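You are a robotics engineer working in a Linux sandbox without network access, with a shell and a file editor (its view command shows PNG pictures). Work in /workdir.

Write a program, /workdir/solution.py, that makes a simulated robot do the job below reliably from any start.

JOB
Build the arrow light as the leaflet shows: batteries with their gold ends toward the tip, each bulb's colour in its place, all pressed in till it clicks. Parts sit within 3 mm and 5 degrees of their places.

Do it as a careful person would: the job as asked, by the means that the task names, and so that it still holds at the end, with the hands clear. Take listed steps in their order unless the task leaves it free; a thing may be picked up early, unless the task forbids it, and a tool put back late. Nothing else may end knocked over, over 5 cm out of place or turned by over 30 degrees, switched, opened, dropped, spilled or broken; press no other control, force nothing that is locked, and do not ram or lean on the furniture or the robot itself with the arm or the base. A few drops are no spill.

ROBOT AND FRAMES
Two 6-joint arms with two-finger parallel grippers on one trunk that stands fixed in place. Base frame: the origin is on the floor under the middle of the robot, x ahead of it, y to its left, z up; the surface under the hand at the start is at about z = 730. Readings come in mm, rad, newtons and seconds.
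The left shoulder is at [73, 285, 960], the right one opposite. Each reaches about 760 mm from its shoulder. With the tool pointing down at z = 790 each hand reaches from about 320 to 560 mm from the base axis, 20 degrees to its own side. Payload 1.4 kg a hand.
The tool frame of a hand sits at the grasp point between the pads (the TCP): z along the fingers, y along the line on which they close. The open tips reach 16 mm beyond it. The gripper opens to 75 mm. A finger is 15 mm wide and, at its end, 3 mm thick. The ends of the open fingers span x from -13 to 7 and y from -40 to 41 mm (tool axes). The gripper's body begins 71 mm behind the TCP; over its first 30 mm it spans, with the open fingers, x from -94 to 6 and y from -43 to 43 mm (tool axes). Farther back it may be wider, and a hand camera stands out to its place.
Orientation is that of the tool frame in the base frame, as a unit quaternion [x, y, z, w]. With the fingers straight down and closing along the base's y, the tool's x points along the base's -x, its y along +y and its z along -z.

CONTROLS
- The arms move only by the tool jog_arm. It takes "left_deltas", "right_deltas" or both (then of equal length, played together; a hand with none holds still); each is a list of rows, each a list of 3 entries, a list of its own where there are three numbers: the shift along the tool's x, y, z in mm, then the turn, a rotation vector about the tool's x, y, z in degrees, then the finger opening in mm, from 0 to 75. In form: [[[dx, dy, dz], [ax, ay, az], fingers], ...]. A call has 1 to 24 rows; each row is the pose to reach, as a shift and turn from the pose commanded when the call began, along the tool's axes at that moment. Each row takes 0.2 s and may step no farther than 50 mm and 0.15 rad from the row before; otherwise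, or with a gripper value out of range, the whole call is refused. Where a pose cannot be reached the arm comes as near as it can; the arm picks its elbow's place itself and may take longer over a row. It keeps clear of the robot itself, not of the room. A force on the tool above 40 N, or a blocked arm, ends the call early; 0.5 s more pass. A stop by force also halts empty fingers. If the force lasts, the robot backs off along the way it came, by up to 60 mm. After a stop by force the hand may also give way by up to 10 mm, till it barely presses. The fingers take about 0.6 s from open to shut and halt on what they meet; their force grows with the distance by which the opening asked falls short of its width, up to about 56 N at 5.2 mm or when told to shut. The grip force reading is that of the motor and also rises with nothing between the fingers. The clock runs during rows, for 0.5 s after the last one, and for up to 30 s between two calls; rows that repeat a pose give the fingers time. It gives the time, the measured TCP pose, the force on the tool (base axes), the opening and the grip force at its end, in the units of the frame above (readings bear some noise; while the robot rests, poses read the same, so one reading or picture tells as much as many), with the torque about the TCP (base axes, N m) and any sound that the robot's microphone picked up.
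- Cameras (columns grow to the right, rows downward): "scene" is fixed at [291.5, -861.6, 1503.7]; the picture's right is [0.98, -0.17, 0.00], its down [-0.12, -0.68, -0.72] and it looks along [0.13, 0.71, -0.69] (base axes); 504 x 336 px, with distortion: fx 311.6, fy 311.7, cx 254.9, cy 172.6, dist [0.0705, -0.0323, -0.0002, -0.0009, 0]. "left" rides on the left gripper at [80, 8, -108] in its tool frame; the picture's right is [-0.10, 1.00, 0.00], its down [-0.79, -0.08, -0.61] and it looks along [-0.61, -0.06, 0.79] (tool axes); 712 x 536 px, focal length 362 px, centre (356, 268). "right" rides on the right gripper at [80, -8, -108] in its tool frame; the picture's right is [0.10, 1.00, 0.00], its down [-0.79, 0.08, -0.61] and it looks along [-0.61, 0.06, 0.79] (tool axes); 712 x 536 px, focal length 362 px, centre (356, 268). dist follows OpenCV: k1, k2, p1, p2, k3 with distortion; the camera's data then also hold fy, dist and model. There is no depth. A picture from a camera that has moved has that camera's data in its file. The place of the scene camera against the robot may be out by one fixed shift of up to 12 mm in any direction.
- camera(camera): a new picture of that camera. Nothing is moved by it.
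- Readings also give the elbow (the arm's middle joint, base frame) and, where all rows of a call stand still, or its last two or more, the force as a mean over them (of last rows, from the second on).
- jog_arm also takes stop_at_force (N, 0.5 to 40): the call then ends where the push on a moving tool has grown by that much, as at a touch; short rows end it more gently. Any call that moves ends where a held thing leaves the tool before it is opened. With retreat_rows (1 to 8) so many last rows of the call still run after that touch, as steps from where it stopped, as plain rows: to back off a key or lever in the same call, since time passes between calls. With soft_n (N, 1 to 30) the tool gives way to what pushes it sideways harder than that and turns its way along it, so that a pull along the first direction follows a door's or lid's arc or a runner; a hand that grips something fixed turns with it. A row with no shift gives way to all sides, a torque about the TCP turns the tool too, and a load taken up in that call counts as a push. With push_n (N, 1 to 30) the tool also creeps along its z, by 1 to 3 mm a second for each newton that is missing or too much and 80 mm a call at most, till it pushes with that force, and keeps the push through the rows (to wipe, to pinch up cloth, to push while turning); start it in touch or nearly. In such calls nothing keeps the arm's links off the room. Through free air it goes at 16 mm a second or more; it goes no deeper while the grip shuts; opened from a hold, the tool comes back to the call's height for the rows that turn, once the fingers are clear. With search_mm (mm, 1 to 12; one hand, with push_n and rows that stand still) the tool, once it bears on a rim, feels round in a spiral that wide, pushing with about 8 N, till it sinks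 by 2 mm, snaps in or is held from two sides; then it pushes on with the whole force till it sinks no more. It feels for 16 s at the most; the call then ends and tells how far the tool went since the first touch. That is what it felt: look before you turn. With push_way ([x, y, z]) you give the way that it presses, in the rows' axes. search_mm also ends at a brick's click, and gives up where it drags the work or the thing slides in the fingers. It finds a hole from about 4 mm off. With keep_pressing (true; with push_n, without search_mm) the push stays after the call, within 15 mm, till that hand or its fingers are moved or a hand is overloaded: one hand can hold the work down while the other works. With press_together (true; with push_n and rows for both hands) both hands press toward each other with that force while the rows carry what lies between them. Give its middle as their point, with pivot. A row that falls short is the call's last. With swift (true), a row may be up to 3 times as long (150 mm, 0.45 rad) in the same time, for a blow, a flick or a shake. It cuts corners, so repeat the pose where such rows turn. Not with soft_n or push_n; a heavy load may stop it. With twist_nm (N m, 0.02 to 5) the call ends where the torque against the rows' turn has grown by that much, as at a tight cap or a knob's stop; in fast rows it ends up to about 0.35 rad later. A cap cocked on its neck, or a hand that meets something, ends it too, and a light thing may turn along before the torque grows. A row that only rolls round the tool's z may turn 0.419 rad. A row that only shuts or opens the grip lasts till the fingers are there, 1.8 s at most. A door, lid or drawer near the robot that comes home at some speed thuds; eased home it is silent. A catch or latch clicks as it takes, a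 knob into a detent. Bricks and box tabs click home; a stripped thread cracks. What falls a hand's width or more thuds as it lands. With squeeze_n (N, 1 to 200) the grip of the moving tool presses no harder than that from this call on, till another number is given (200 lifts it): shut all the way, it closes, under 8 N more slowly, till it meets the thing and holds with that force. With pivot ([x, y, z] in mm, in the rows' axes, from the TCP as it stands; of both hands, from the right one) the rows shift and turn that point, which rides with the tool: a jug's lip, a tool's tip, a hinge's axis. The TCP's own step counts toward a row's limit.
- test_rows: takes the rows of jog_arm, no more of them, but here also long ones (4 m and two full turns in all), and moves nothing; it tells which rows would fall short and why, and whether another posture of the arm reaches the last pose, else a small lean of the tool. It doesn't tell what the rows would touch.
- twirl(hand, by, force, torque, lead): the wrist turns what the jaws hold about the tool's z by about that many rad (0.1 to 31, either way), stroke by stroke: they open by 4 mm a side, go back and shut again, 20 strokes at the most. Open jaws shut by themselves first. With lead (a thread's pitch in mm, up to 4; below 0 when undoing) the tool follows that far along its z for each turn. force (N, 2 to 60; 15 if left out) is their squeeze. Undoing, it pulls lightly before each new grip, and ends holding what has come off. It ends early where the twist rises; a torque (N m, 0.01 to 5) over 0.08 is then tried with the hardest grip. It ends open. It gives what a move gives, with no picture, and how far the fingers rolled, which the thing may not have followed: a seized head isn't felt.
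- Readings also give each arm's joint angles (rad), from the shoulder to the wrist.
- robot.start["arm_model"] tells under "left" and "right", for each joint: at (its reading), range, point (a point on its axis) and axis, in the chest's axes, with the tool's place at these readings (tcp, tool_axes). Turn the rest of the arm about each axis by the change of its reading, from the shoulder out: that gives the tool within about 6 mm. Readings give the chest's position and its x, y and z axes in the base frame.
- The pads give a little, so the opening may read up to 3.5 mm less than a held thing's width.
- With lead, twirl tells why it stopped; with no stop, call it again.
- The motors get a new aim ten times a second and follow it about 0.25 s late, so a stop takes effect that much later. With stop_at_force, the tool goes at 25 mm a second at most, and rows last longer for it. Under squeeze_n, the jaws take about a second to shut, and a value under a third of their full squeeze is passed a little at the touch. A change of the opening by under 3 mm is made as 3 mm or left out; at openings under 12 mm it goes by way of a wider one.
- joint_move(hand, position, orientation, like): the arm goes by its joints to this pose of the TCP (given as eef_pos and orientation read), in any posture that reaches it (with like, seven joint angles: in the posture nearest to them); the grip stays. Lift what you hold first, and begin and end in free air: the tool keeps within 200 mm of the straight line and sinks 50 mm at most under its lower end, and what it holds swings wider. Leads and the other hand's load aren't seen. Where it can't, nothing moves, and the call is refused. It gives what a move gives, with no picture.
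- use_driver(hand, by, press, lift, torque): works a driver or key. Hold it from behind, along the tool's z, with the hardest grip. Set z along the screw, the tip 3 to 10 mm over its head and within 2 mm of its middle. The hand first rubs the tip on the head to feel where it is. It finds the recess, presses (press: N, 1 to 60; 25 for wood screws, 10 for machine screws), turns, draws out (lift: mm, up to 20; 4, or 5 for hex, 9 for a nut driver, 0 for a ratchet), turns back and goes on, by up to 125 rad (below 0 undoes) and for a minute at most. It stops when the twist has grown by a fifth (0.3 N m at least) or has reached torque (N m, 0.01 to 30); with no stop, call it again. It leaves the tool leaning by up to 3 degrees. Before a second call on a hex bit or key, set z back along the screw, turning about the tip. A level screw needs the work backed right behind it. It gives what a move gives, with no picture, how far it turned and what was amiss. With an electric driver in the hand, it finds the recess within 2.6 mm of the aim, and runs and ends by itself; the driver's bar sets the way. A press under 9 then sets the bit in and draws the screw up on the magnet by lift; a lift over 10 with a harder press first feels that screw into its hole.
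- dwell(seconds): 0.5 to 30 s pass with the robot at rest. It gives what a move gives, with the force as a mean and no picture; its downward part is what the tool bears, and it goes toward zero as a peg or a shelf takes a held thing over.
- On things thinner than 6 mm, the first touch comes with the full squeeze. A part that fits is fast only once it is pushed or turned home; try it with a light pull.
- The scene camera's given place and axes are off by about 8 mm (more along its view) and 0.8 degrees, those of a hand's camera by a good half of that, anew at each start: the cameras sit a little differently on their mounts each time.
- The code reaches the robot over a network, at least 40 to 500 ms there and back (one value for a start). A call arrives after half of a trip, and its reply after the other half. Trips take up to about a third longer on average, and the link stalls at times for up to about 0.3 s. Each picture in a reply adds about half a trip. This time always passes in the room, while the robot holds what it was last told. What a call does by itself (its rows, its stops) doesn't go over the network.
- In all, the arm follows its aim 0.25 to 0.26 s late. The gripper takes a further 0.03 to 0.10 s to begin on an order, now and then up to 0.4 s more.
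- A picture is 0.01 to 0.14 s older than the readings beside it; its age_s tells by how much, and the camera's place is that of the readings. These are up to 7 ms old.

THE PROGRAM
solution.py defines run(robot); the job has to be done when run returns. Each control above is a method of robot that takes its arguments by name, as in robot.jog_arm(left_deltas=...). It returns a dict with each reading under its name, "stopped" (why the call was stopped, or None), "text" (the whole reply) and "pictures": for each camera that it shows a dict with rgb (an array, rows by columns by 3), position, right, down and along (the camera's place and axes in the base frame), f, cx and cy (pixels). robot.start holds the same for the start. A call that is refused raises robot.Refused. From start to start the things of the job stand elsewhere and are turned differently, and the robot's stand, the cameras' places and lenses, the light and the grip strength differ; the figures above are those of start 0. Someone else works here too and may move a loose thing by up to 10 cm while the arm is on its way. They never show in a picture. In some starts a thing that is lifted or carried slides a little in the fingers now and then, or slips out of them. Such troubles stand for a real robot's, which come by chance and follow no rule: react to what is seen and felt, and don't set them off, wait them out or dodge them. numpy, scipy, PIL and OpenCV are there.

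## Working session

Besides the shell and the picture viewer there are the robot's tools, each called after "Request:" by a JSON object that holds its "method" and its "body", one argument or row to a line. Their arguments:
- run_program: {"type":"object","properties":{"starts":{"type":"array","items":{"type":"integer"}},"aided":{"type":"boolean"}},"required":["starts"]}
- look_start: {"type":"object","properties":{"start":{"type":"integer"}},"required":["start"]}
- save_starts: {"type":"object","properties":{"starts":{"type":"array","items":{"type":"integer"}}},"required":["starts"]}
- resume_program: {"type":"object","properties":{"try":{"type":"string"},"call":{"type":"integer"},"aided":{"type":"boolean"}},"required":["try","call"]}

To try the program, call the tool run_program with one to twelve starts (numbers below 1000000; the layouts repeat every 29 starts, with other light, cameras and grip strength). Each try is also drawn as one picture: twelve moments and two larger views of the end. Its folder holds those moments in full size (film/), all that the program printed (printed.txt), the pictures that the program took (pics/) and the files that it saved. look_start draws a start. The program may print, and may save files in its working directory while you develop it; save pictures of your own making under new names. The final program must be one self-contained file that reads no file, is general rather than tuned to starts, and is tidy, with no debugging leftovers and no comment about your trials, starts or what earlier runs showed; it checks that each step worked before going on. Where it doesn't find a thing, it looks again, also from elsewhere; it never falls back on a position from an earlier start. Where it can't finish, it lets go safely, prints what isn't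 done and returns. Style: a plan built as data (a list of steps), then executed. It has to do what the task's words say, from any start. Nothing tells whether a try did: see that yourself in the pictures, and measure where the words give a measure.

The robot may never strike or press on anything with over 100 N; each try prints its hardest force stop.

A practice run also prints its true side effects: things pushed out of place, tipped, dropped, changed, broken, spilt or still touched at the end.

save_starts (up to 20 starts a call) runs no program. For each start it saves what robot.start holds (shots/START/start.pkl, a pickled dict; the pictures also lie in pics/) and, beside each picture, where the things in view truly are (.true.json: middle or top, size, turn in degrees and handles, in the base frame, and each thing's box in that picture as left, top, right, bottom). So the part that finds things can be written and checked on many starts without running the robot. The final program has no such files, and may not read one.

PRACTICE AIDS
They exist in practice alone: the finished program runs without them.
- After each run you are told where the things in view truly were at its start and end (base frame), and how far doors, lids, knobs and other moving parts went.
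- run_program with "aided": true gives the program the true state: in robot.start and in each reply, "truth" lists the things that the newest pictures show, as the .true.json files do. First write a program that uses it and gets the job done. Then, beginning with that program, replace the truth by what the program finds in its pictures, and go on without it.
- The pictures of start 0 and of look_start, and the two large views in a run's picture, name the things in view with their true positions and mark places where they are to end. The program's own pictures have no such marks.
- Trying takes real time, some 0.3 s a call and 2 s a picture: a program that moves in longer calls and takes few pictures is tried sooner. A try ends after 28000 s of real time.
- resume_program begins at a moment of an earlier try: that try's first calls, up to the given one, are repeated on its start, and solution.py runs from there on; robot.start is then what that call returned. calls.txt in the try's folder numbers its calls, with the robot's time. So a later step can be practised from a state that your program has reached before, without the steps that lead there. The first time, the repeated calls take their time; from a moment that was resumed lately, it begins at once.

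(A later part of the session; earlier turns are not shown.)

```bash
cd /workdir && ls && wc -l src/*.py ex.py exp6.py && cat b.sh && cat src/kin.py src/arm.py
```

```text
__pycache__
an1.py
an2.py
b.sh
ba0.py
ba1.py
ba2.py
bad.pkl
cal0.pkl
cal0.py
cal1.py
cal2.py
cal9.pkl
dv.py
ex.py
exp1.py
exp2.py
exp3.py
exp4.py
exp5.py
exp6.py
exp7.py
fing0.py
fing1.py
fing2.py
jl.py
mk.py
pics
runs
shots
sight.pkl
solution.py
src
start0
t0.py
t1.py
t2.py
t3.py
t4.py
t5.py
t6.py
truth.py
up.py
v
  197 src/arm.py
  128 src/cal.py
   31 src/dev.py
   55 src/kin.py
  163 src/parts.py
   48 src/plan.py
  148 src/see.py
  108 src/shapes.py
  291 src/vis.py
   45 ex.py
   20 exp6.py
 1234 total
#!/bin/bash
cd /workdir; for f in kin vis shapes cal arm see parts plan job; do [ -f src/$f.py ] && { cat src/$f.py; echo; echo; }; done > solution.py
cat src/dev.py $@ >> solution.py; python3 -m py_compile solution.py
import copy
import itertools

import cv2
import numpy as np
from scipy.spatial.transform import Rotation as Rot

def rotm(v):
    return cv2.Rodrigues(np.asarray(v, float).reshape(3, 1))[0]
def rotv(R):
    return Rot.from_matrix(R).as_rotvec()
def pose(R=np.eye(3), p=(0, 0, 0)):
    T = np.eye(4); T[:3, :3] = R; T[:3, 3] = p
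    return T
def inv(T):
    return pose(T[:3, :3].T, -T[:3, :3].T @ T[:3, 3])
def rx(d): return rotm([np.radians(d), 0, 0])
def ry(d): return rotm([0, np.radians(d), 0])
def rz(d): return rotm([0, 0, np.radians(d)])
def down(yaw=0, lean=0, roll=0):
    return rz(yaw) @ ry(180 - lean) @ rx(roll)
SIDE = {'left': 1, 'right': -1}
LIM = np.array([[-2.583, 3.019], [-1.536, 2.059], [0.035, 3.054], [-1.536, 1.536], [0.035, 3.107], [-2.059, 2.059]])
def chain(hand):
    s = SIDE[hand]
    P = np.array([[60, 300 * s, 919], [80, 300 * s, 960], [80, 300 * s, 1224], [20, 300 * s, 1469], [20, 300 * s, 1543], [20, 300 * s, 1543.]])
    A = np.array([[0, 0, -s], [0, 1, 0], [0, 1, 0], [0, 1, 0], [-s, 0, 0], [0, 1, 0.]])
    T = pose(np.array([[1, 0, 0], [0, 0, -s], [0, s, 0.]]), [64, 300 * s - 166.3 * s, 1543])
    return P, A, T
def fk(hand, q, jac=False):
    P, A, T0 = chain(hand)
    T = np.eye(4); ps = []; axs = []
    for p, a, v in zip(P, A, q):
        ps.append(T[:3, :3] @ p + T[:3, 3]); axs.append(T[:3, :3] @ a)
        R = rotm(a * v); T = T @ pose(R, p - R @ p)
    T = T @ T0
    if jac:
        axs = np.array(axs)
        return T, np.vstack([np.cross(axs, T[:3, 3] - np.array(ps)).T, axs.T])
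    return T
def ik(hand, T):
    s = SIDE[hand]; R = T[:3, :3]
    w = T[:3, 3] - R @ [44, 0, 166.3] - [60, 300 * s, 960]
    az = np.arctan2(w[1], w[0]); Rl = rotm([0, 0, -az]) @ R
    z = Rl[:, 2]
    q5 = np.arccos(np.clip(-s * z[1], -1, 1)); pitch = np.arctan2(z[0], z[2]) % (2 * np.pi)
    r = np.hypot(w[0], w[1]) - 20 - 74 * np.sin(pitch); h = w[2] - 74 * np.cos(pitch)
    l1, l2 = 264., np.hypot(60, 245); d = np.hypot(r, h)
    c = (d * d - l1 * l1 - l2 * l2) / (2 * l1 * l2)
    e = np.arccos(np.clip(c, -1, 1))
    q2 = np.arctan2(r, h) - np.arctan2(l2 * np.sin(e), l1 + l2 * np.cos(e)); q3 = e + np.arctan2(60, 245)
    q = np.array([-s * az, q2, q3, pitch - q2 - q3, q5, 0])
    M = fk(hand, q)[:3, :3].T @ R
    q[5] = -s * np.arctan2(M[1, 0], M[0, 0])
    return q
# ---------------------------------------------------------------- moving an arm

STIFFNESS = np.array([80., 80, 80, 10, 10, 10])
LAG = np.array([8., 20, 15, 22, 17, 14]) / 1000
DEADBAND = np.array([1.5, 1.5, 1.5, 3, 3, 5]) / 1000
HAND = np.array([(x, s * y, z) for s in (-1, 1) for x, y, z in
                 [(0, 40, 16), (-96, 50, -68), (10, 66, -66), (-96, 60, -190), (78, 32, -80), (114, 32, -108), (100, 32, -140)]])
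CLEAR = TABLE + 85
REST = {'left': pose(down(40), [230, 470, 960]), 'right': pose(down(-40), [230, -470, 960])}


class Failed(Exception):
    """A move or a step did not work out."""


def camera_pose(picture):
    axes = np.array([picture['right'], picture['down'], picture['along']]).T
    return pose(Rot.from_matrix(axes).as_matrix(), picture['position'])


def raised(T, height):
    return pose(T[:3, :3], T[:3, 3] + [0, 0, height])


class Arm:
    """Drives one soft arm by joint angles, leading each joint by the lag that friction causes."""

    def __init__(self, robot, hand, calibration):
        self.robot, self.hand, self.cal = robot, hand, calibration
        self.opening, self.aim, self.sure, self.clicks, self.burden = 75., None, False, 0, None
        self.take(robot.start)
        self.bracket = inv(fk(hand, self.q)) @ camera_pose(robot.start['pictures'][hand])

    def take(self, reply):
        self.reply = reply
        read = pose(Rot.from_quat(reply[self.hand + '_orientation']).as_matrix(), reply[self.hand + '_eef_pos'])
        self.q = ik(self.hand, read)
        self.width, self.force = reply[self.hand + '_gripper_width'], np.array(reply[self.hand + '_ft_force'])

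    def picture(self):
        """Takes a picture; its camera's place is also the freshest reading of the joints."""
        picture = self.robot.camera(camera=self.hand)['pictures'][self.hand]
        self.q = ik(self.hand, camera_pose(picture) @ inv(self.bracket))
        return picture, self.q, self.width

    def at(self, q):
        return self.cal.tool(self.hand, q)

    @property
    def pose(self):
        return self.at(self.q)

    def joints(self, T, margin=.1):
        """The joint readings that put the tool at T, or None out of reach."""
        q = ik(self.hand, inv(self.cal.shift(self.hand)) @ T) - self.cal.offset(self.hand)
        return q if (q > LIM[:, 0] + margin).all() and (q < LIM[:, 1] - margin).all() and q[2] > .45 + margin else None

    def sync(self, q=None):
        """Tells the arm an absolute aim, from which later rows count."""
        q = np.clip(self.q if q is None else q, LIM[:, 0] + .06, LIM[:, 1] - .06)
        T = fk(self.hand, q)
        try:
            self.take(self.robot.joint_move(hand=self.hand, position=T[:3, 3].tolist(), like=np.insert(q, 2, 0).tolist(),
                                            orientation=Rot.from_matrix(T[:3, :3]).as_quat().tolist()))
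        except self.robot.Refused:
            self.aim = self.q if self.aim is None else self.aim
            return False
        self.aim, self.sure = q, True
        return True

    def play(self, aims, **options):
        """Sends the joint aims as rows; gives why the arm did not get to their end, or None."""
        path, last = [], self.aim
        for q in aims:
            q = np.clip(q, LIM[:, 0] + .055, LIM[:, 1] - .055)
            step = gap(fk(self.hand, last), fk(self.hand, q))
            n = int(max(np.linalg.norm(step[:3]) / .135, np.linalg.norm(step[3:]) / 44)) + 1
            path += [last + (q - last) * (i + 1) / n for i in range(n)]
            last = q
        while path:
            origin = fk(self.hand, self.aim)
            steps = [gap(origin, fk(self.hand, q)) for q in path[:24]]
            part, path = path[:len(steps)], path[len(steps):]
            rows = [[s[3:].tolist(), np.degrees(s[:3]).tolist(), float(self.opening)] for s in steps]
            self.take(self.robot.jog_arm(**{self.hand + '_deltas': rows}, **options))
            self.aim = part[-1]
            trouble = self.reply['stopped'] or ('out of reach' if 'out of reach' in self.reply['text'] else None)
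            if trouble:
                self.aim, self.sure = self.q, False
                return trouble
        return None

    def follow(self, path, hold=1, **options):
        """Follows joint angles, each joint led in the way that it moves."""
        aims, last, way = [], self.q, np.zeros(6)
        for q in path:
            way = np.where(np.abs(q - last) > 4e-4, np.sign(q - last), way)
            aims.append(q + LAG * way + self.sag(q))
            last = q
        return self.play(aims + aims[-1:] * hold, **options)

    def line(self, T, step=25., start=None):
        """Joint angles along the straight way to T."""
        start = self.pose if start is None else start
        d = gap(start, T)
        n = int(max(np.linalg.norm(d[3:]), np.linalg.norm(d[:3]) * 220) / step) + 1
        path = [self.joints(nudge(start, d * (i + 1) / n), .02) for i in range(n)]
        if any(q is None for q in path):
            raise Failed('out of reach')
        return path

    def move(self, T, step=25., hold=1, **options):
        trouble = self.follow(self.line(T, step), hold, **options)
        if trouble:
            raise Failed(trouble)

    def settle(self, T, within=.8, tries=3):
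        """Corrects what is left of the way to T; gives how far off to the side the tool still is."""
        goal = self.joints(T, .02)
        for _ in range(tries):
            if goal is None or np.linalg.norm((self.pose[:3, 3] - T[:3, 3]) * [1, 1, .4]) < within:
                break
            miss, rest = goal - self.q, goal + self.sag(goal)
            onward = (self.aim - self.q - self.sag(goal)) * np.sign(miss) > .3 * LAG
            aim = np.where(onward, self.aim + miss, rest + .6 * LAG * np.sign(miss))
            if self.play([np.where(np.abs(miss) > DEADBAND, aim, self.aim)] * 3):
                break
        return np.linalg.norm(self.pose[:2, 3] - T[:2, 3])

    def above(self, q, floor):
        """q, or the joint angles nearby at which the whole hand is higher than floor."""
        T = self.at(q)
        lack = floor - apply(T, HAND)[:, 2].min()
        if lack <= 0:
            return q
        inward = unit([60 - T[0, 3], 300 * SIDE[self.hand] - T[1, 3], 0])
        for back in (0, 10, 20, 40, 60):
            higher = self.joints(pose(T[:3, :3], T[:3, 3] + [0, 0, lack] + back * inward), .03)
            if higher is not None:
                return higher
        raise Failed('out of reach')

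    def travel(self, T, floor=CLEAR):
        """Goes up, across and down to T."""
        goal = self.joints(T, .04)
        if goal is None:
            raise Failed('out of reach')
        if not self.sure:
            if self.aim is not None:
                self.play([self.above(self.q, floor)])
            self.sync()
        a, b = self.above(self.q, floor), self.above(goal, floor)
        n = int(max(np.abs(b - a) / [.085, .1, .1, .12, .12, .12])) + 1
        across = [self.above(a + (b - a) * i / n, floor) for i in range(n + 1)]
        trouble = self.follow(across + ([] if b is goal else self.line(T, 20, self.at(b))))
        if trouble and not (self.sync(b) and not self.follow(self.line(T, 20))):
            raise Failed(trouble)

    def grip(self, opening, squeeze=None, rows=3):
        self.opening = opening
        self.play([self.aim] * rows, **({'squeeze_n': squeeze} if squeeze else {}))

    def load(self, force, point=(0, 0, 0), q=None):
        """The lead of the joints that pushes with force (base axes) at a point of the tool."""
        T, J = fk(self.hand, (self.q if q is None else q) + self.cal.offset(self.hand), True)
        return J.T @ np.r_[force, np.cross(T[:3, :3] @ point, force)] / 1000 / STIFFNESS

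    def sag(self, q):
        """The lead that bears what the hand carries."""
        return self.load([0, 0, self.burden[0]], self.burden[1], q) if self.burden else 0

    def viewpoint(self, target, distance, spin=None, unlike=None):
        """A tool pose from which the camera sees target ahead of the fingers.

        spin is the wanted turn of the hand, unlike a direction of view from which to keep away."""
        target, best = np.asarray(target, float), (np.inf, None)
        az = np.degrees(np.arctan2(target[1] - 300 * SIDE[self.hand], target[0] - 60))
        sight, eye = ry(-19)[:, 2], self.cal.mount(self.hand)[:3, 3]
        for lean, roll, turn in itertools.product((-10, 0, 10, 20, 30, 40), (-15, 0, 15), range(-90, 91, 30)):
            R = rz(az) @ ry(-lean) @ rx(roll) @ down(turn)
            T = pose(R, target - R @ (sight * distance + eye))
            cost = 3 * np.arccos(-(R @ sight)[2]) ** 2
            cost += 0 if spin is None else abs(turn - spin) / 30
            cost += 0 if unlike is None else 8 * max(0, .5 - np.arccos(min(1, R @ sight @ unlike)))
            if cost < best[0] and in_room(T, CLEAR - 10):
                q = self.joints(T, .16)
                if q is not None:
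                    best = min(best, (cost + .25 * np.abs(q - self.q).max(), T), key=lambda b: b[0])
        if best[1] is None:
            raise Failed('no place to look from')
        return best[1]


def in_room(T, floor):
    """Whether the hand is above floor, off the robot's stand and short of the leaflet."""
    x, y, z = apply(T, HAND).T
    return z.min() > floor and x.min() > 150 and x.max() < 680
```

```bash
cd /workdir && cat src/vis.py src/shapes.py
```

```text
# ---------------------------------------------------------------- pictures and outline fitting

def apply(T, X):
    return np.asarray(X, float) @ T[:3, :3].T + T[:3, 3]


def unit(v):
    v = np.asarray(v, float)
    return v / np.maximum(np.linalg.norm(v, axis=-1, keepdims=True), 1e-9)


def ring(r, z, n=32, at=(0, 0)):
    a = (np.arange(n) + .5) * 2 * np.pi / n
    return np.c_[at[0] + r * np.cos(a), at[1] + r * np.sin(a), np.full(n, float(z))]


def inset(poly, d):
    """The counter-clockwise polygon with every side moved inward by d."""
    t = unit(np.roll(poly, -1, 0) - poly)
    n = np.c_[-t[:, 1], t[:, 0]]
    m = np.roll(n, 1, 0)
    return poly + d * (n + m) / (1 + (n * m).sum(1, keepdims=True))


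def at_height(poly, z):
    return np.c_[poly, np.full(len(poly), float(z))]


class Shape:
    """Edge samples of a rigid thing, with the convex solids that may hide them.

    Each sample has a point, a tangent, a direction toward the side on which its colour channel is
    the higher one (zero where that depends on the light) and the channel's number."""

    def __init__(self):
        self.rows = np.zeros((0, 10))
        self.planes, self.blocks = np.zeros((0, 14, 4)), []

    def line(self, a, b, side, channel, step=5.):
        a, b = np.array(a, float), np.array(b, float)
        n = max(1, int(round(np.linalg.norm(b - a) / step)))
        P = a + (b - a) * ((np.arange(n) + .5) / n)[:, None]
        self.rows = np.vstack([self.rows, np.c_[P, np.tile(np.r_[unit(b - a), side, channel], (n, 1))]])

    def outline(self, poly, z, inward, channel, step=5.):
        P = at_height(poly, z)
        for a, b in zip(P, np.roll(P, -1, 0)):
            self.line(a, b, inward * np.cross([0, 0, 1], unit(b - a)), channel, step)

    def circle(self, at, r, z, inward, channel, n=16):
        out = ring(1, 0, n)
        self.rows = np.vstack([self.rows, np.c_[ring(r, z, n, at), np.cross([0, 0, 1], out), -inward * out, np.full(n, channel)]])

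    def prism(self, poly, z0, z1):
        t = unit(np.roll(poly, -1, 0) - poly)
        n = np.c_[t[:, 1], -t[:, 0], np.zeros(len(t))]
        planes = np.vstack([np.c_[n, (n[:, :2] * poly).sum(1)], [0, 0, -1, -z0]] + [[0, 0, 1, z1]] * (13 - len(t)))
        self.planes = np.concatenate([self.planes, planes[None]])
        self.blocks.append(at_height(poly, z1))

    def post(self, at, r, z0, z1):
        self.prism(ring(r, 0, 12, at)[:, :2], z0, z1)

    def wall(self, poly, thick, z0, z1):
        inner = inset(poly, thick)
        for i in range(len(poly)):
            self.prism(np.array([poly[i - 1], poly[i], inner[i], inner[i - 1]]), z0, z1)

    def hidden(self, P, eye):
        """Which of the points are behind a solid, seen from eye (all in the thing's frame)."""
        if not len(self.planes) or not len(P):
            return np.zeros(len(P), bool)
        n, d = self.planes[..., :3], self.planes[..., 3] - .25
        rate = np.einsum('mkj,nj->nmk', n, P - eye)
        t = (d - n @ eye) / np.where(np.abs(rate) < 1e-9, 1e-9, rate)
        enter = np.where(rate <= -1e-9, t, -np.inf).max(2)
        leave = np.where(rate > -1e-9, t, np.inf).min(2)
        return ((enter < leave) & (enter < 1) & (leave > 0)).any(1)

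    def samples(self, view, T):
        """Visible samples as (points, normals in the picture, signed flags, channels); T: thing to camera."""
        P, t, side, channel = self.rows[:, :3], self.rows[:, 3:6], self.rows[:, 6:9], self.rows[:, 9].astype(int)
        px = view.pixels(apply(T, P))
        along = view.pixels(apply(T, P + .5 * t)) - px
        normal = unit(np.c_[-along[:, 1], along[:, 0]])
        sign = ((view.pixels(apply(T, P + .5 * side)) - px) * normal).sum(1)
        normal[sign < 0] *= -1
        ok = view.free(px) & (apply(T, P)[:, 2] > 40) & (np.linalg.norm(along, axis=1) > .1)
        ok[ok] = ~self.hidden(P[ok], inv(T)[:3, 3])
        return P[ok], normal[ok], np.abs(sign[ok]) > 1e-6, channel[ok]


class Slab:
    """The silhouette of an upright slab with that outline."""

    def __init__(self, outline, height):
        self.outline, self.height = outline, height

    def samples(self, view, T):
        shape, eye = Shape(), inv(T)[:3, 3]
        shape.wall(self.outline, 3, 0, self.height)
        for a, b in zip(self.outline, np.roll(self.outline, -1, 0)):
            inward = np.cross([0, 0, 1], unit([*(b - a), 0]))
            z = self.height * ((eye[:2] - a) @ inward[:2] > 0)
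            shape.line((*a, z), (*b, z), inward, GREY, 8.)
        return shape.samples(view, T)


GREY, TEAL, RED, YELLOW, BLUE, ANY = range(6)
TABLE_COLOUR = np.array([163., 167, 181])
COLOURS = {  # ranges of hue, saturation and value
    'red': (340, 375, .5, 1, 40, 999), 'yellow': (43, 68, .5, 1, 50, 999), 'blue': (195, 222, .45, 1, 40, 999),
    'navy': (222, 250, .4, 1, 25, 999), 'gold': (25, 48, .64, 1, 40, 999), 'teal': (150, 197, .2, 1, 25, 999),
    'pink': (335, 375, .2, 1, 60, 999), 'wood': (20, 48, .13, .6, 90, 999), 'dark': (0, 360, 0, .5, 0, 85), 'dim': (0, 360, 0, .5, 0, 122),
    'white': (0, 360, 0, .06, 140, 999)}


class View:
    """One picture, balanced so that the table has its usual colour."""

    def __init__(self, picture, white):
        self.f, self.centre = picture['f'], np.array([picture['cx'], picture['cy']]) - .5
        self.mask = np.ones(picture['rgb'].shape[:2], bool)
        self.im = cv2.GaussianBlur(picture['rgb'].astype(np.float32), (0, 0), .7) * np.float32(TABLE_COLOUR / white)
        self.camera, self.tool, self.classes = np.eye(4), np.eye(4), None

    def colour(self, name):
        """Where the picture shows that colour."""
        if self.classes is None:
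            h, s, v = cv2.cvtColor(self.im, cv2.COLOR_RGB2HSV).transpose(2, 0, 1)
            self.classes = {name: ((h - h0) % 360 <= h1 - h0) & (s >= s0) & (s <= s1) & (v >= v0) & (v <= v1)
                            for name, (h0, h1, s0, s1, v0, v1) in COLOURS.items()}
        return self.classes[name] & self.mask

    def sees(self, X):
        """The pixels of points of the base frame."""
        return self.pixels(apply(inv(self.camera), X))

    def on_level(self, px, z):
        """Where the pixels' rays meet the level z."""
        way = self.rays(px) @ self.camera[:3, :3].T
        return self.camera[:3, 3] + way * (z - self.camera[2, 3]) / np.minimum(way[..., 2:], -1e-3)

    def pixels(self, X):
        return X[..., :2] / np.maximum(X[..., 2:], 1.) * self.f + self.centre

    def rays(self, px):
        px = np.asarray(px, float)
        return np.concatenate([(px - self.centre) / self.f, np.ones(px.shape[:-1] + (1,))], -1)

    def free(self, px):
        h, w = self.mask.shape
        i = np.round(np.clip(px, -1, 9999)).astype(int)
        ok = (i[:, 0] > 3) & (i[:, 1] > 3) & (i[:, 0] < w - 4) & (i[:, 1] < h - 4)
        ok[ok] = self.mask[i[ok, 1], i[ok, 0]]
        return ok

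    def edges(self, px, normal, signed, channel, reach):
        """Offsets (pixels along the normals) and strengths of the best edges near px."""
        s = np.arange(-reach - 1, reach + 1.01, .5)
        tangent = np.c_[-normal[:, 1], normal[:, 0]]
        strip = 0
        for k in (-1., 0., 1.):
            at = ((px + k * tangent)[:, None] + s[None, :, None] * normal[:, None]).astype(np.float32)
            strip = strip + cv2.remap(self.im, at[..., 0], at[..., 1], cv2.INTER_LINEAR, borderMode=cv2.BORDER_REPLICATE) / 3
        slope = strip[:, 2:] - strip[:, :-2]
        mix = np.array([[.33, .34, .33], [-1, .7, .3], [1, -.6, -.4], [.4, .6, -1], [-.8, -.2, 1], [0, 0, 0]])
        g = np.einsum('nsc,nc->ns', slope, mix[channel])
        g = np.where(signed[:, None], g, np.abs(g))
        g = np.where((channel == ANY)[:, None], np.linalg.norm(slope, axis=2) / 1.5, g)
        mid, s = g[:, 1:-1], s[2:-2]
        peak = (mid >= g[:, :-2]) & (mid > g[:, 2:]) & (mid > 2.5)
        score = np.where(peak, np.minimum(np.abs(mid), 40) ** .5 * np.exp(-.5 * (s / (.8 * reach)) ** 2), 0)
        k, i = score.argmax(1), np.arange(len(px))
        a, b, c = g[i, k], g[i, k + 1], g[i, k + 2]
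        return s[k] + .25 * (a - c) / np.minimum(a - 2 * b + c, -1e-6), np.where(score[i, k] > 0, b, 0)


def nudge(T, x):
    """T after a small turn x[:3] and shift x[3:] in its own frame."""
    return T @ pose(rotm(x[:3]), x[3:])


def gap(T, U):
    """The small turn and shift in T's frame that lead from T to U."""
    D = inv(T) @ U
    return np.r_[rotv(D[:3, :3]), D[:3, 3]]


def edge_equations(view, shape, T, reach):
    """Normal equations for nudging T (thing to camera) onto the picture's edges, and each sample's hit."""
    P, normal, signed, channel = shape.samples(view, T)
    if len(P) < 4:
        return np.zeros((6, 6)), np.zeros(6), np.zeros(0, bool)
    X = apply(T, P)
    off, strength = view.edges(view.pixels(X), normal, signed, channel, reach)
    grad = np.c_[normal, -(normal * X[:, :2]).sum(1) / X[:, 2]] * (view.f / X[:, 2:]) @ T[:3, :3]
    J = np.c_[np.cross(P, grad), grad]
    w = np.minimum(strength / 12, 1) / (1 + (off / (.3 * reach)) ** 2) ** 2
    return (J.T * w) @ J, (J.T * w) @ off, (strength > 0) & (np.abs(off) < 1.2)


def fit(sights, shape, T, doubt, reaches=(8, 8, 5, 5, 3, 3, 2, 2)):
    """Fits a thing's pose to the edges in sights, a list of (view, pose of its camera).

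    doubt is the inverse covariance of the first guess T. Gives the pose, the share and the number of
    samples that lie on edges, and what the pictures alone say as an inverse covariance."""
    first = T
    for reach in reaches:
        parts = [edge_equations(view, shape, inv(C) @ T, reach) for view, C in sights]
        H, g = sum(p[0] for p in parts), sum(p[1] for p in parts)
        T = nudge(T, np.linalg.solve(H + doubt, 1.3 * g + doubt @ gap(T, first)))
    hits = np.concatenate([p[2] for p in parts])
    return T, hits.mean() if len(hits) else 0., int(hits.sum()), H


def spread(turn, shift):
    """Inverse covariance from the spreads of the turn (degrees) and of the shift (mm)."""
    return np.diag(np.r_[np.radians(turn) * np.ones(3), shift * np.ones(3)] ** -2.)


def lathe(profile, n=32):
    return np.vstack([ring(r, z, n) for r, z in profile])


class Body:
    """A thing that is seen by its silhouette: one or two convex parts as (points, channel, sign).

    sign tells whether the channel is higher (1) or lower (-1) inside; the second part lies below
    the level z = split and the first above it."""

    def __init__(self, parts, split=0., edges=None):
        self.parts, self.split, self.edges = parts, split, edges
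        self.blocks = [part[0] for part in parts]

    def hulls(self, view, T):
        out = []
        for P, _, _ in self.parts:
            px = view.pixels(apply(T, P))
            order = cv2.convexHull(px.astype(np.float32), returnPoints=False)[:, 0]
            out.append((P[order], px[order]))
        return out

    def samples(self, view, T):
        hulls, out = self.hulls(view, T), []
        front = int(inv(T)[2, 3] < self.split)
        for k, ((P, px), (_, channel, sign)) in enumerate(zip(hulls, self.parts)):
            step = np.roll(px, -1, 0) - px
            lengths = np.maximum(np.linalg.norm(step, axis=1), 1e-9)
            ends = np.cumsum(lengths)
            s = np.linspace(0, ends[-1], int(np.clip(ends[-1] / 3, 12, 120)), endpoint=False)
            i = np.minimum(np.searchsorted(ends, s), len(P) - 1)
            Q = P[i] + (1 - (ends[i] - s) / lengths[i])[:, None] * (np.roll(P, -1, 0)[i] - P[i])
            at, inward = view.pixels(apply(T, Q)), unit(np.c_[-step[i, 1], step[i, 0]])
            ok, channels, signs = view.free(at), np.full(len(Q), channel), np.full(len(Q), sign)
            if len(hulls) > 1:
                depth = depth_inside(hulls[1 - k][1], at)
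                over = (depth > 1.5) & (k == front)
                ok &= over | (depth < -1.5)
                channels[over], signs[over] = (channel, sign) if k == 0 else (self.parts[0][1], -self.parts[0][2])
            out.append((Q[ok], (inward * np.where(signs < 0, -1, 1)[:, None])[ok], signs[ok] != 0, channels[ok]))
        if self.edges is not None:
            out.append(self.edges.samples(view, T))
        return tuple(np.concatenate(column) for column in zip(*out))

    def patch(self, view, T):
        """Where the picture should show each part."""
        image = np.zeros(view.mask.shape, np.uint8)
        layers = list(enumerate(self.hulls(view, T), 1))
        for k, (_, px) in layers[::1 if inv(T)[2, 3] < self.split else -1]:
            cv2.fillConvexPoly(image, np.round(np.clip(px, -2000, 2000) * 8).astype(np.int32), k, shift=3)
        return image


def evidence(sights, shape, T, reach=2):
    """For each visible edge sample, how well an edge in the picture bears it out (0 to 1), and its point."""
    found = []
    for view, C in sights:
        P, normal, signed, channel = shape.samples(view, inv(C) @ T)
        if len(P):
            off, strength = view.edges(view.pixels(apply(inv(C) @ T, P)), normal, signed, channel, reach)
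            found.append(np.c_[np.minimum(strength / 14, 1) * np.exp(-(off / reach) ** 2), P])
    found = np.vstack(found) if found else np.zeros((0, 4))
    return found[:, 0], found[:, 1:]


def depth_inside(hull, px):
    """How far the pixels are inside a convex polygon (below zero outside)."""
    step = unit(np.roll(hull, -1, 0) - hull)
    inward = np.c_[-step[:, 1], step[:, 0]]
    return (px @ inward.T - (hull * inward).sum(1)).min(1)
# ---------------------------------------------------------------- the kit (mm; x toward the arrow's tip)

ARROW = np.array([[-142.5, -55], [27.5, -55], [27.5, -100], [142.5, 0], [27.5, 100], [27.5, 55], [-142.5, 55]])
SOCKETS = [(u, v) for u in (-114.5, -64.5, -14.5) for v in (33, -33)] + [(49.5, 52), (49.5, -52), (105.5, 0)]
CRADLES = [(-93.5, 0), (-35.5, 0)]
SHAFT = (52.5, 0)
PEGS = [(-99.5, 0), (-29.5, 0)]
HOLDERS = [(-110 + 55 * i, -80) for i in range(5)] + [(-82.5 + 55 * i, -28) for i in range(4)]
CASE_RIM, SOCKET_TOP, FACE_PLATE, FACE_RIM, BOARD_TOP = 33., 41., 4., 18., 9.


def oblong(at, half_x, half_y):
    return np.array(at) + np.array([[-1, -1], [1, -1], [1, 1], [-1, 1]]) * [half_x, half_y]


def add_sockets(shape):
    for at in SOCKETS:
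        shape.circle(at, 6., SOCKET_TOP - .55, -1, GREY)
        shape.circle(at, 9.55, SOCKET_TOP, 1, GREY)
        shape.post(at, 9.5, 0, SOCKET_TOP - .6)


def add_face(shape, z):
    shape.wall(ARROW, 3, z, z + FACE_RIM)
    shape.prism(ARROW[[0, 1, 5, 6]], z, z + FACE_PLATE)
    shape.prism(ARROW[2:5], z, z + FACE_PLATE)
    shape.outline(ARROW, z + FACE_RIM, 1, TEAL)
    shape.outline(inset(ARROW, 3), z + FACE_RIM, -1, GREY)
    shape.outline(ARROW, z, 1, TEAL)


def case_shape():
    shape = Shape()
    shape.wall(ARROW, 3, 0, CASE_RIM)
    shape.outline(ARROW, CASE_RIM, 0, GREY)
    shape.outline(inset(ARROW, 3), CASE_RIM, -1, GREY)
    shape.outline(ARROW, 0, -1, GREY)
    add_sockets(shape)
    shape.circle(SHAFT, 8, 37.3, 1, GREY)
    shape.post(SHAFT, 8, 0, 37)
    shape.blocks += [ring(3, 48, 8, SHAFT), at_height(ARROW[[0, 1, 5, 6]], 9.3)]
    shape.blocks += [at_height(oblong((u + du, dv), 3, 1.5), 20.4) for u, _ in CRADLES for du in (-13, 13) for dv in (-9.2, 9.2)]
    return shape


def face_shape():
    shape = Shape()
    add_face(shape, 0)
    for at in SOCKETS:
        shape.circle(at, 10.1, FACE_PLATE, -1, TEAL)
    shape.circle(SHAFT, 8.55, FACE_PLATE, -1, TEAL)
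    return shape


def closed_shape():
    shape = Shape()
    add_face(shape, CASE_RIM)
    shape.wall(ARROW, 3, 0, CASE_RIM)
    shape.outline(ARROW, 0, -1, GREY)
    add_sockets(shape)
    return shape


def board_shape():
    shape = Shape()
    shape.outline(oblong((0, 0), 145, 110), BOARD_TOP, 1, YELLOW, 7.)
    for at in HOLDERS:
        shape.circle(at, 6.3, 23.6, -1, GREY)
        shape.circle(at, 10.9, 23.6, 0, GREY)
        shape.post(at, 10.9, 0, 23.4)
    shape.blocks += [at_height(oblong((0, 0), 145, 110), BOARD_TOP)] + [ring(3.5, 16, 8, (u, 30)) for u in (50, 120)]
    shape.blocks += [at_height(oblong((u, 30), 16, 11), 20) for u in (-100, -25)]
    return shape


GLOBE = [(5.6, -14), (8.1, -12.9), (10.3, -11), (12, -7.4), (12.75, -4), (12.85, 0), (12.65, 4), (11.8, 7.4),
         (10.1, 10.2), (7.9, 12.3), (5, 13.7), (.5, 14.5)]
STEM = [(4.4, -32.5), (5.6, -31.3), (5.6, -14)]
BATTERY = [(7, -25), (7, 24)]
KNOB = [(10.9, -10), (10.9, 7), (10, 9.6)]
LETTERS = [(-34.5, -7.5, -34.5, 7.5, 1.6), (-21.9, -7.5, -18, 3, 1.55), (-10.4, -7.5, -14.2, 3, 1.55), (-5.05, -7.5, -5.05, 7.5, 1.6),
           (5.6, -7.5, 1.9, -1.8, 1.55), (9, 6.55, 21, 6.55, 1.25), (15.1, -7.5, 15.1, 5, 1.6), (29.4, -7.5, 29.4, -1.5, 1.6),
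           (27.7, 2, 24.3, 7.3, 1.5), (31.1, 2, 34.5, 7.3, 1.5), (-32.5, 6.55, -27.5, 6.55, 1.25), (-3, 6.55, 2, 6.55, 1.25)]


def plaque_shape():
    shape = Shape()
    for s in (-1, 1):
        shape.line((-47, 14 * s, 7), (47, 14 * s, 7), (0, 0, 0), ANY, 4.)
        shape.line((52 * s, -9, 7), (52 * s, 9, 7), (0, 0, 0), ANY, 2.)
        for x0, y0, x1, y1, half in LETTERS:
            side = s * np.cross([0, 0, 1], unit([x1 - x0, y1 - y0, 0]))
            shape.line((x0, y0, 7) - half * side, (x1, y1, 7) - half * side, side, RED, 2.)
    shape.blocks = [np.vstack([at_height(oblong((x, 0), 13, 14), z) for z in (-7, 7)]) for x in (-39, -13, 13, 39)]
    return shape


def knob_shape():
    top = Shape()
    top.circle((0, 0), 7.5, 10, 0, GREY, 24)
    top.post((0, 0), 10, -10, 9.9)
    return Body([(lathe(KNOB), GREY, -1)], edges=top)


COLOUR_CHANNEL = {'red': RED, 'yellow': YELLOW, 'blue': BLUE}
SHAPES = {'battery': Body([(lathe([(7, 10), BATTERY[1]]), YELLOW, 1), (lathe([BATTERY[0], (7, 10)]), BLUE, 1)], 10),
          'plaque': plaque_shape(), 'knob': knob_shape(),
          **{kind: Body([(lathe(GLOBE), channel, 1), (lathe(STEM), ANY, 0)], -14) for kind, channel in COLOUR_CHANNEL.items()}}
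```

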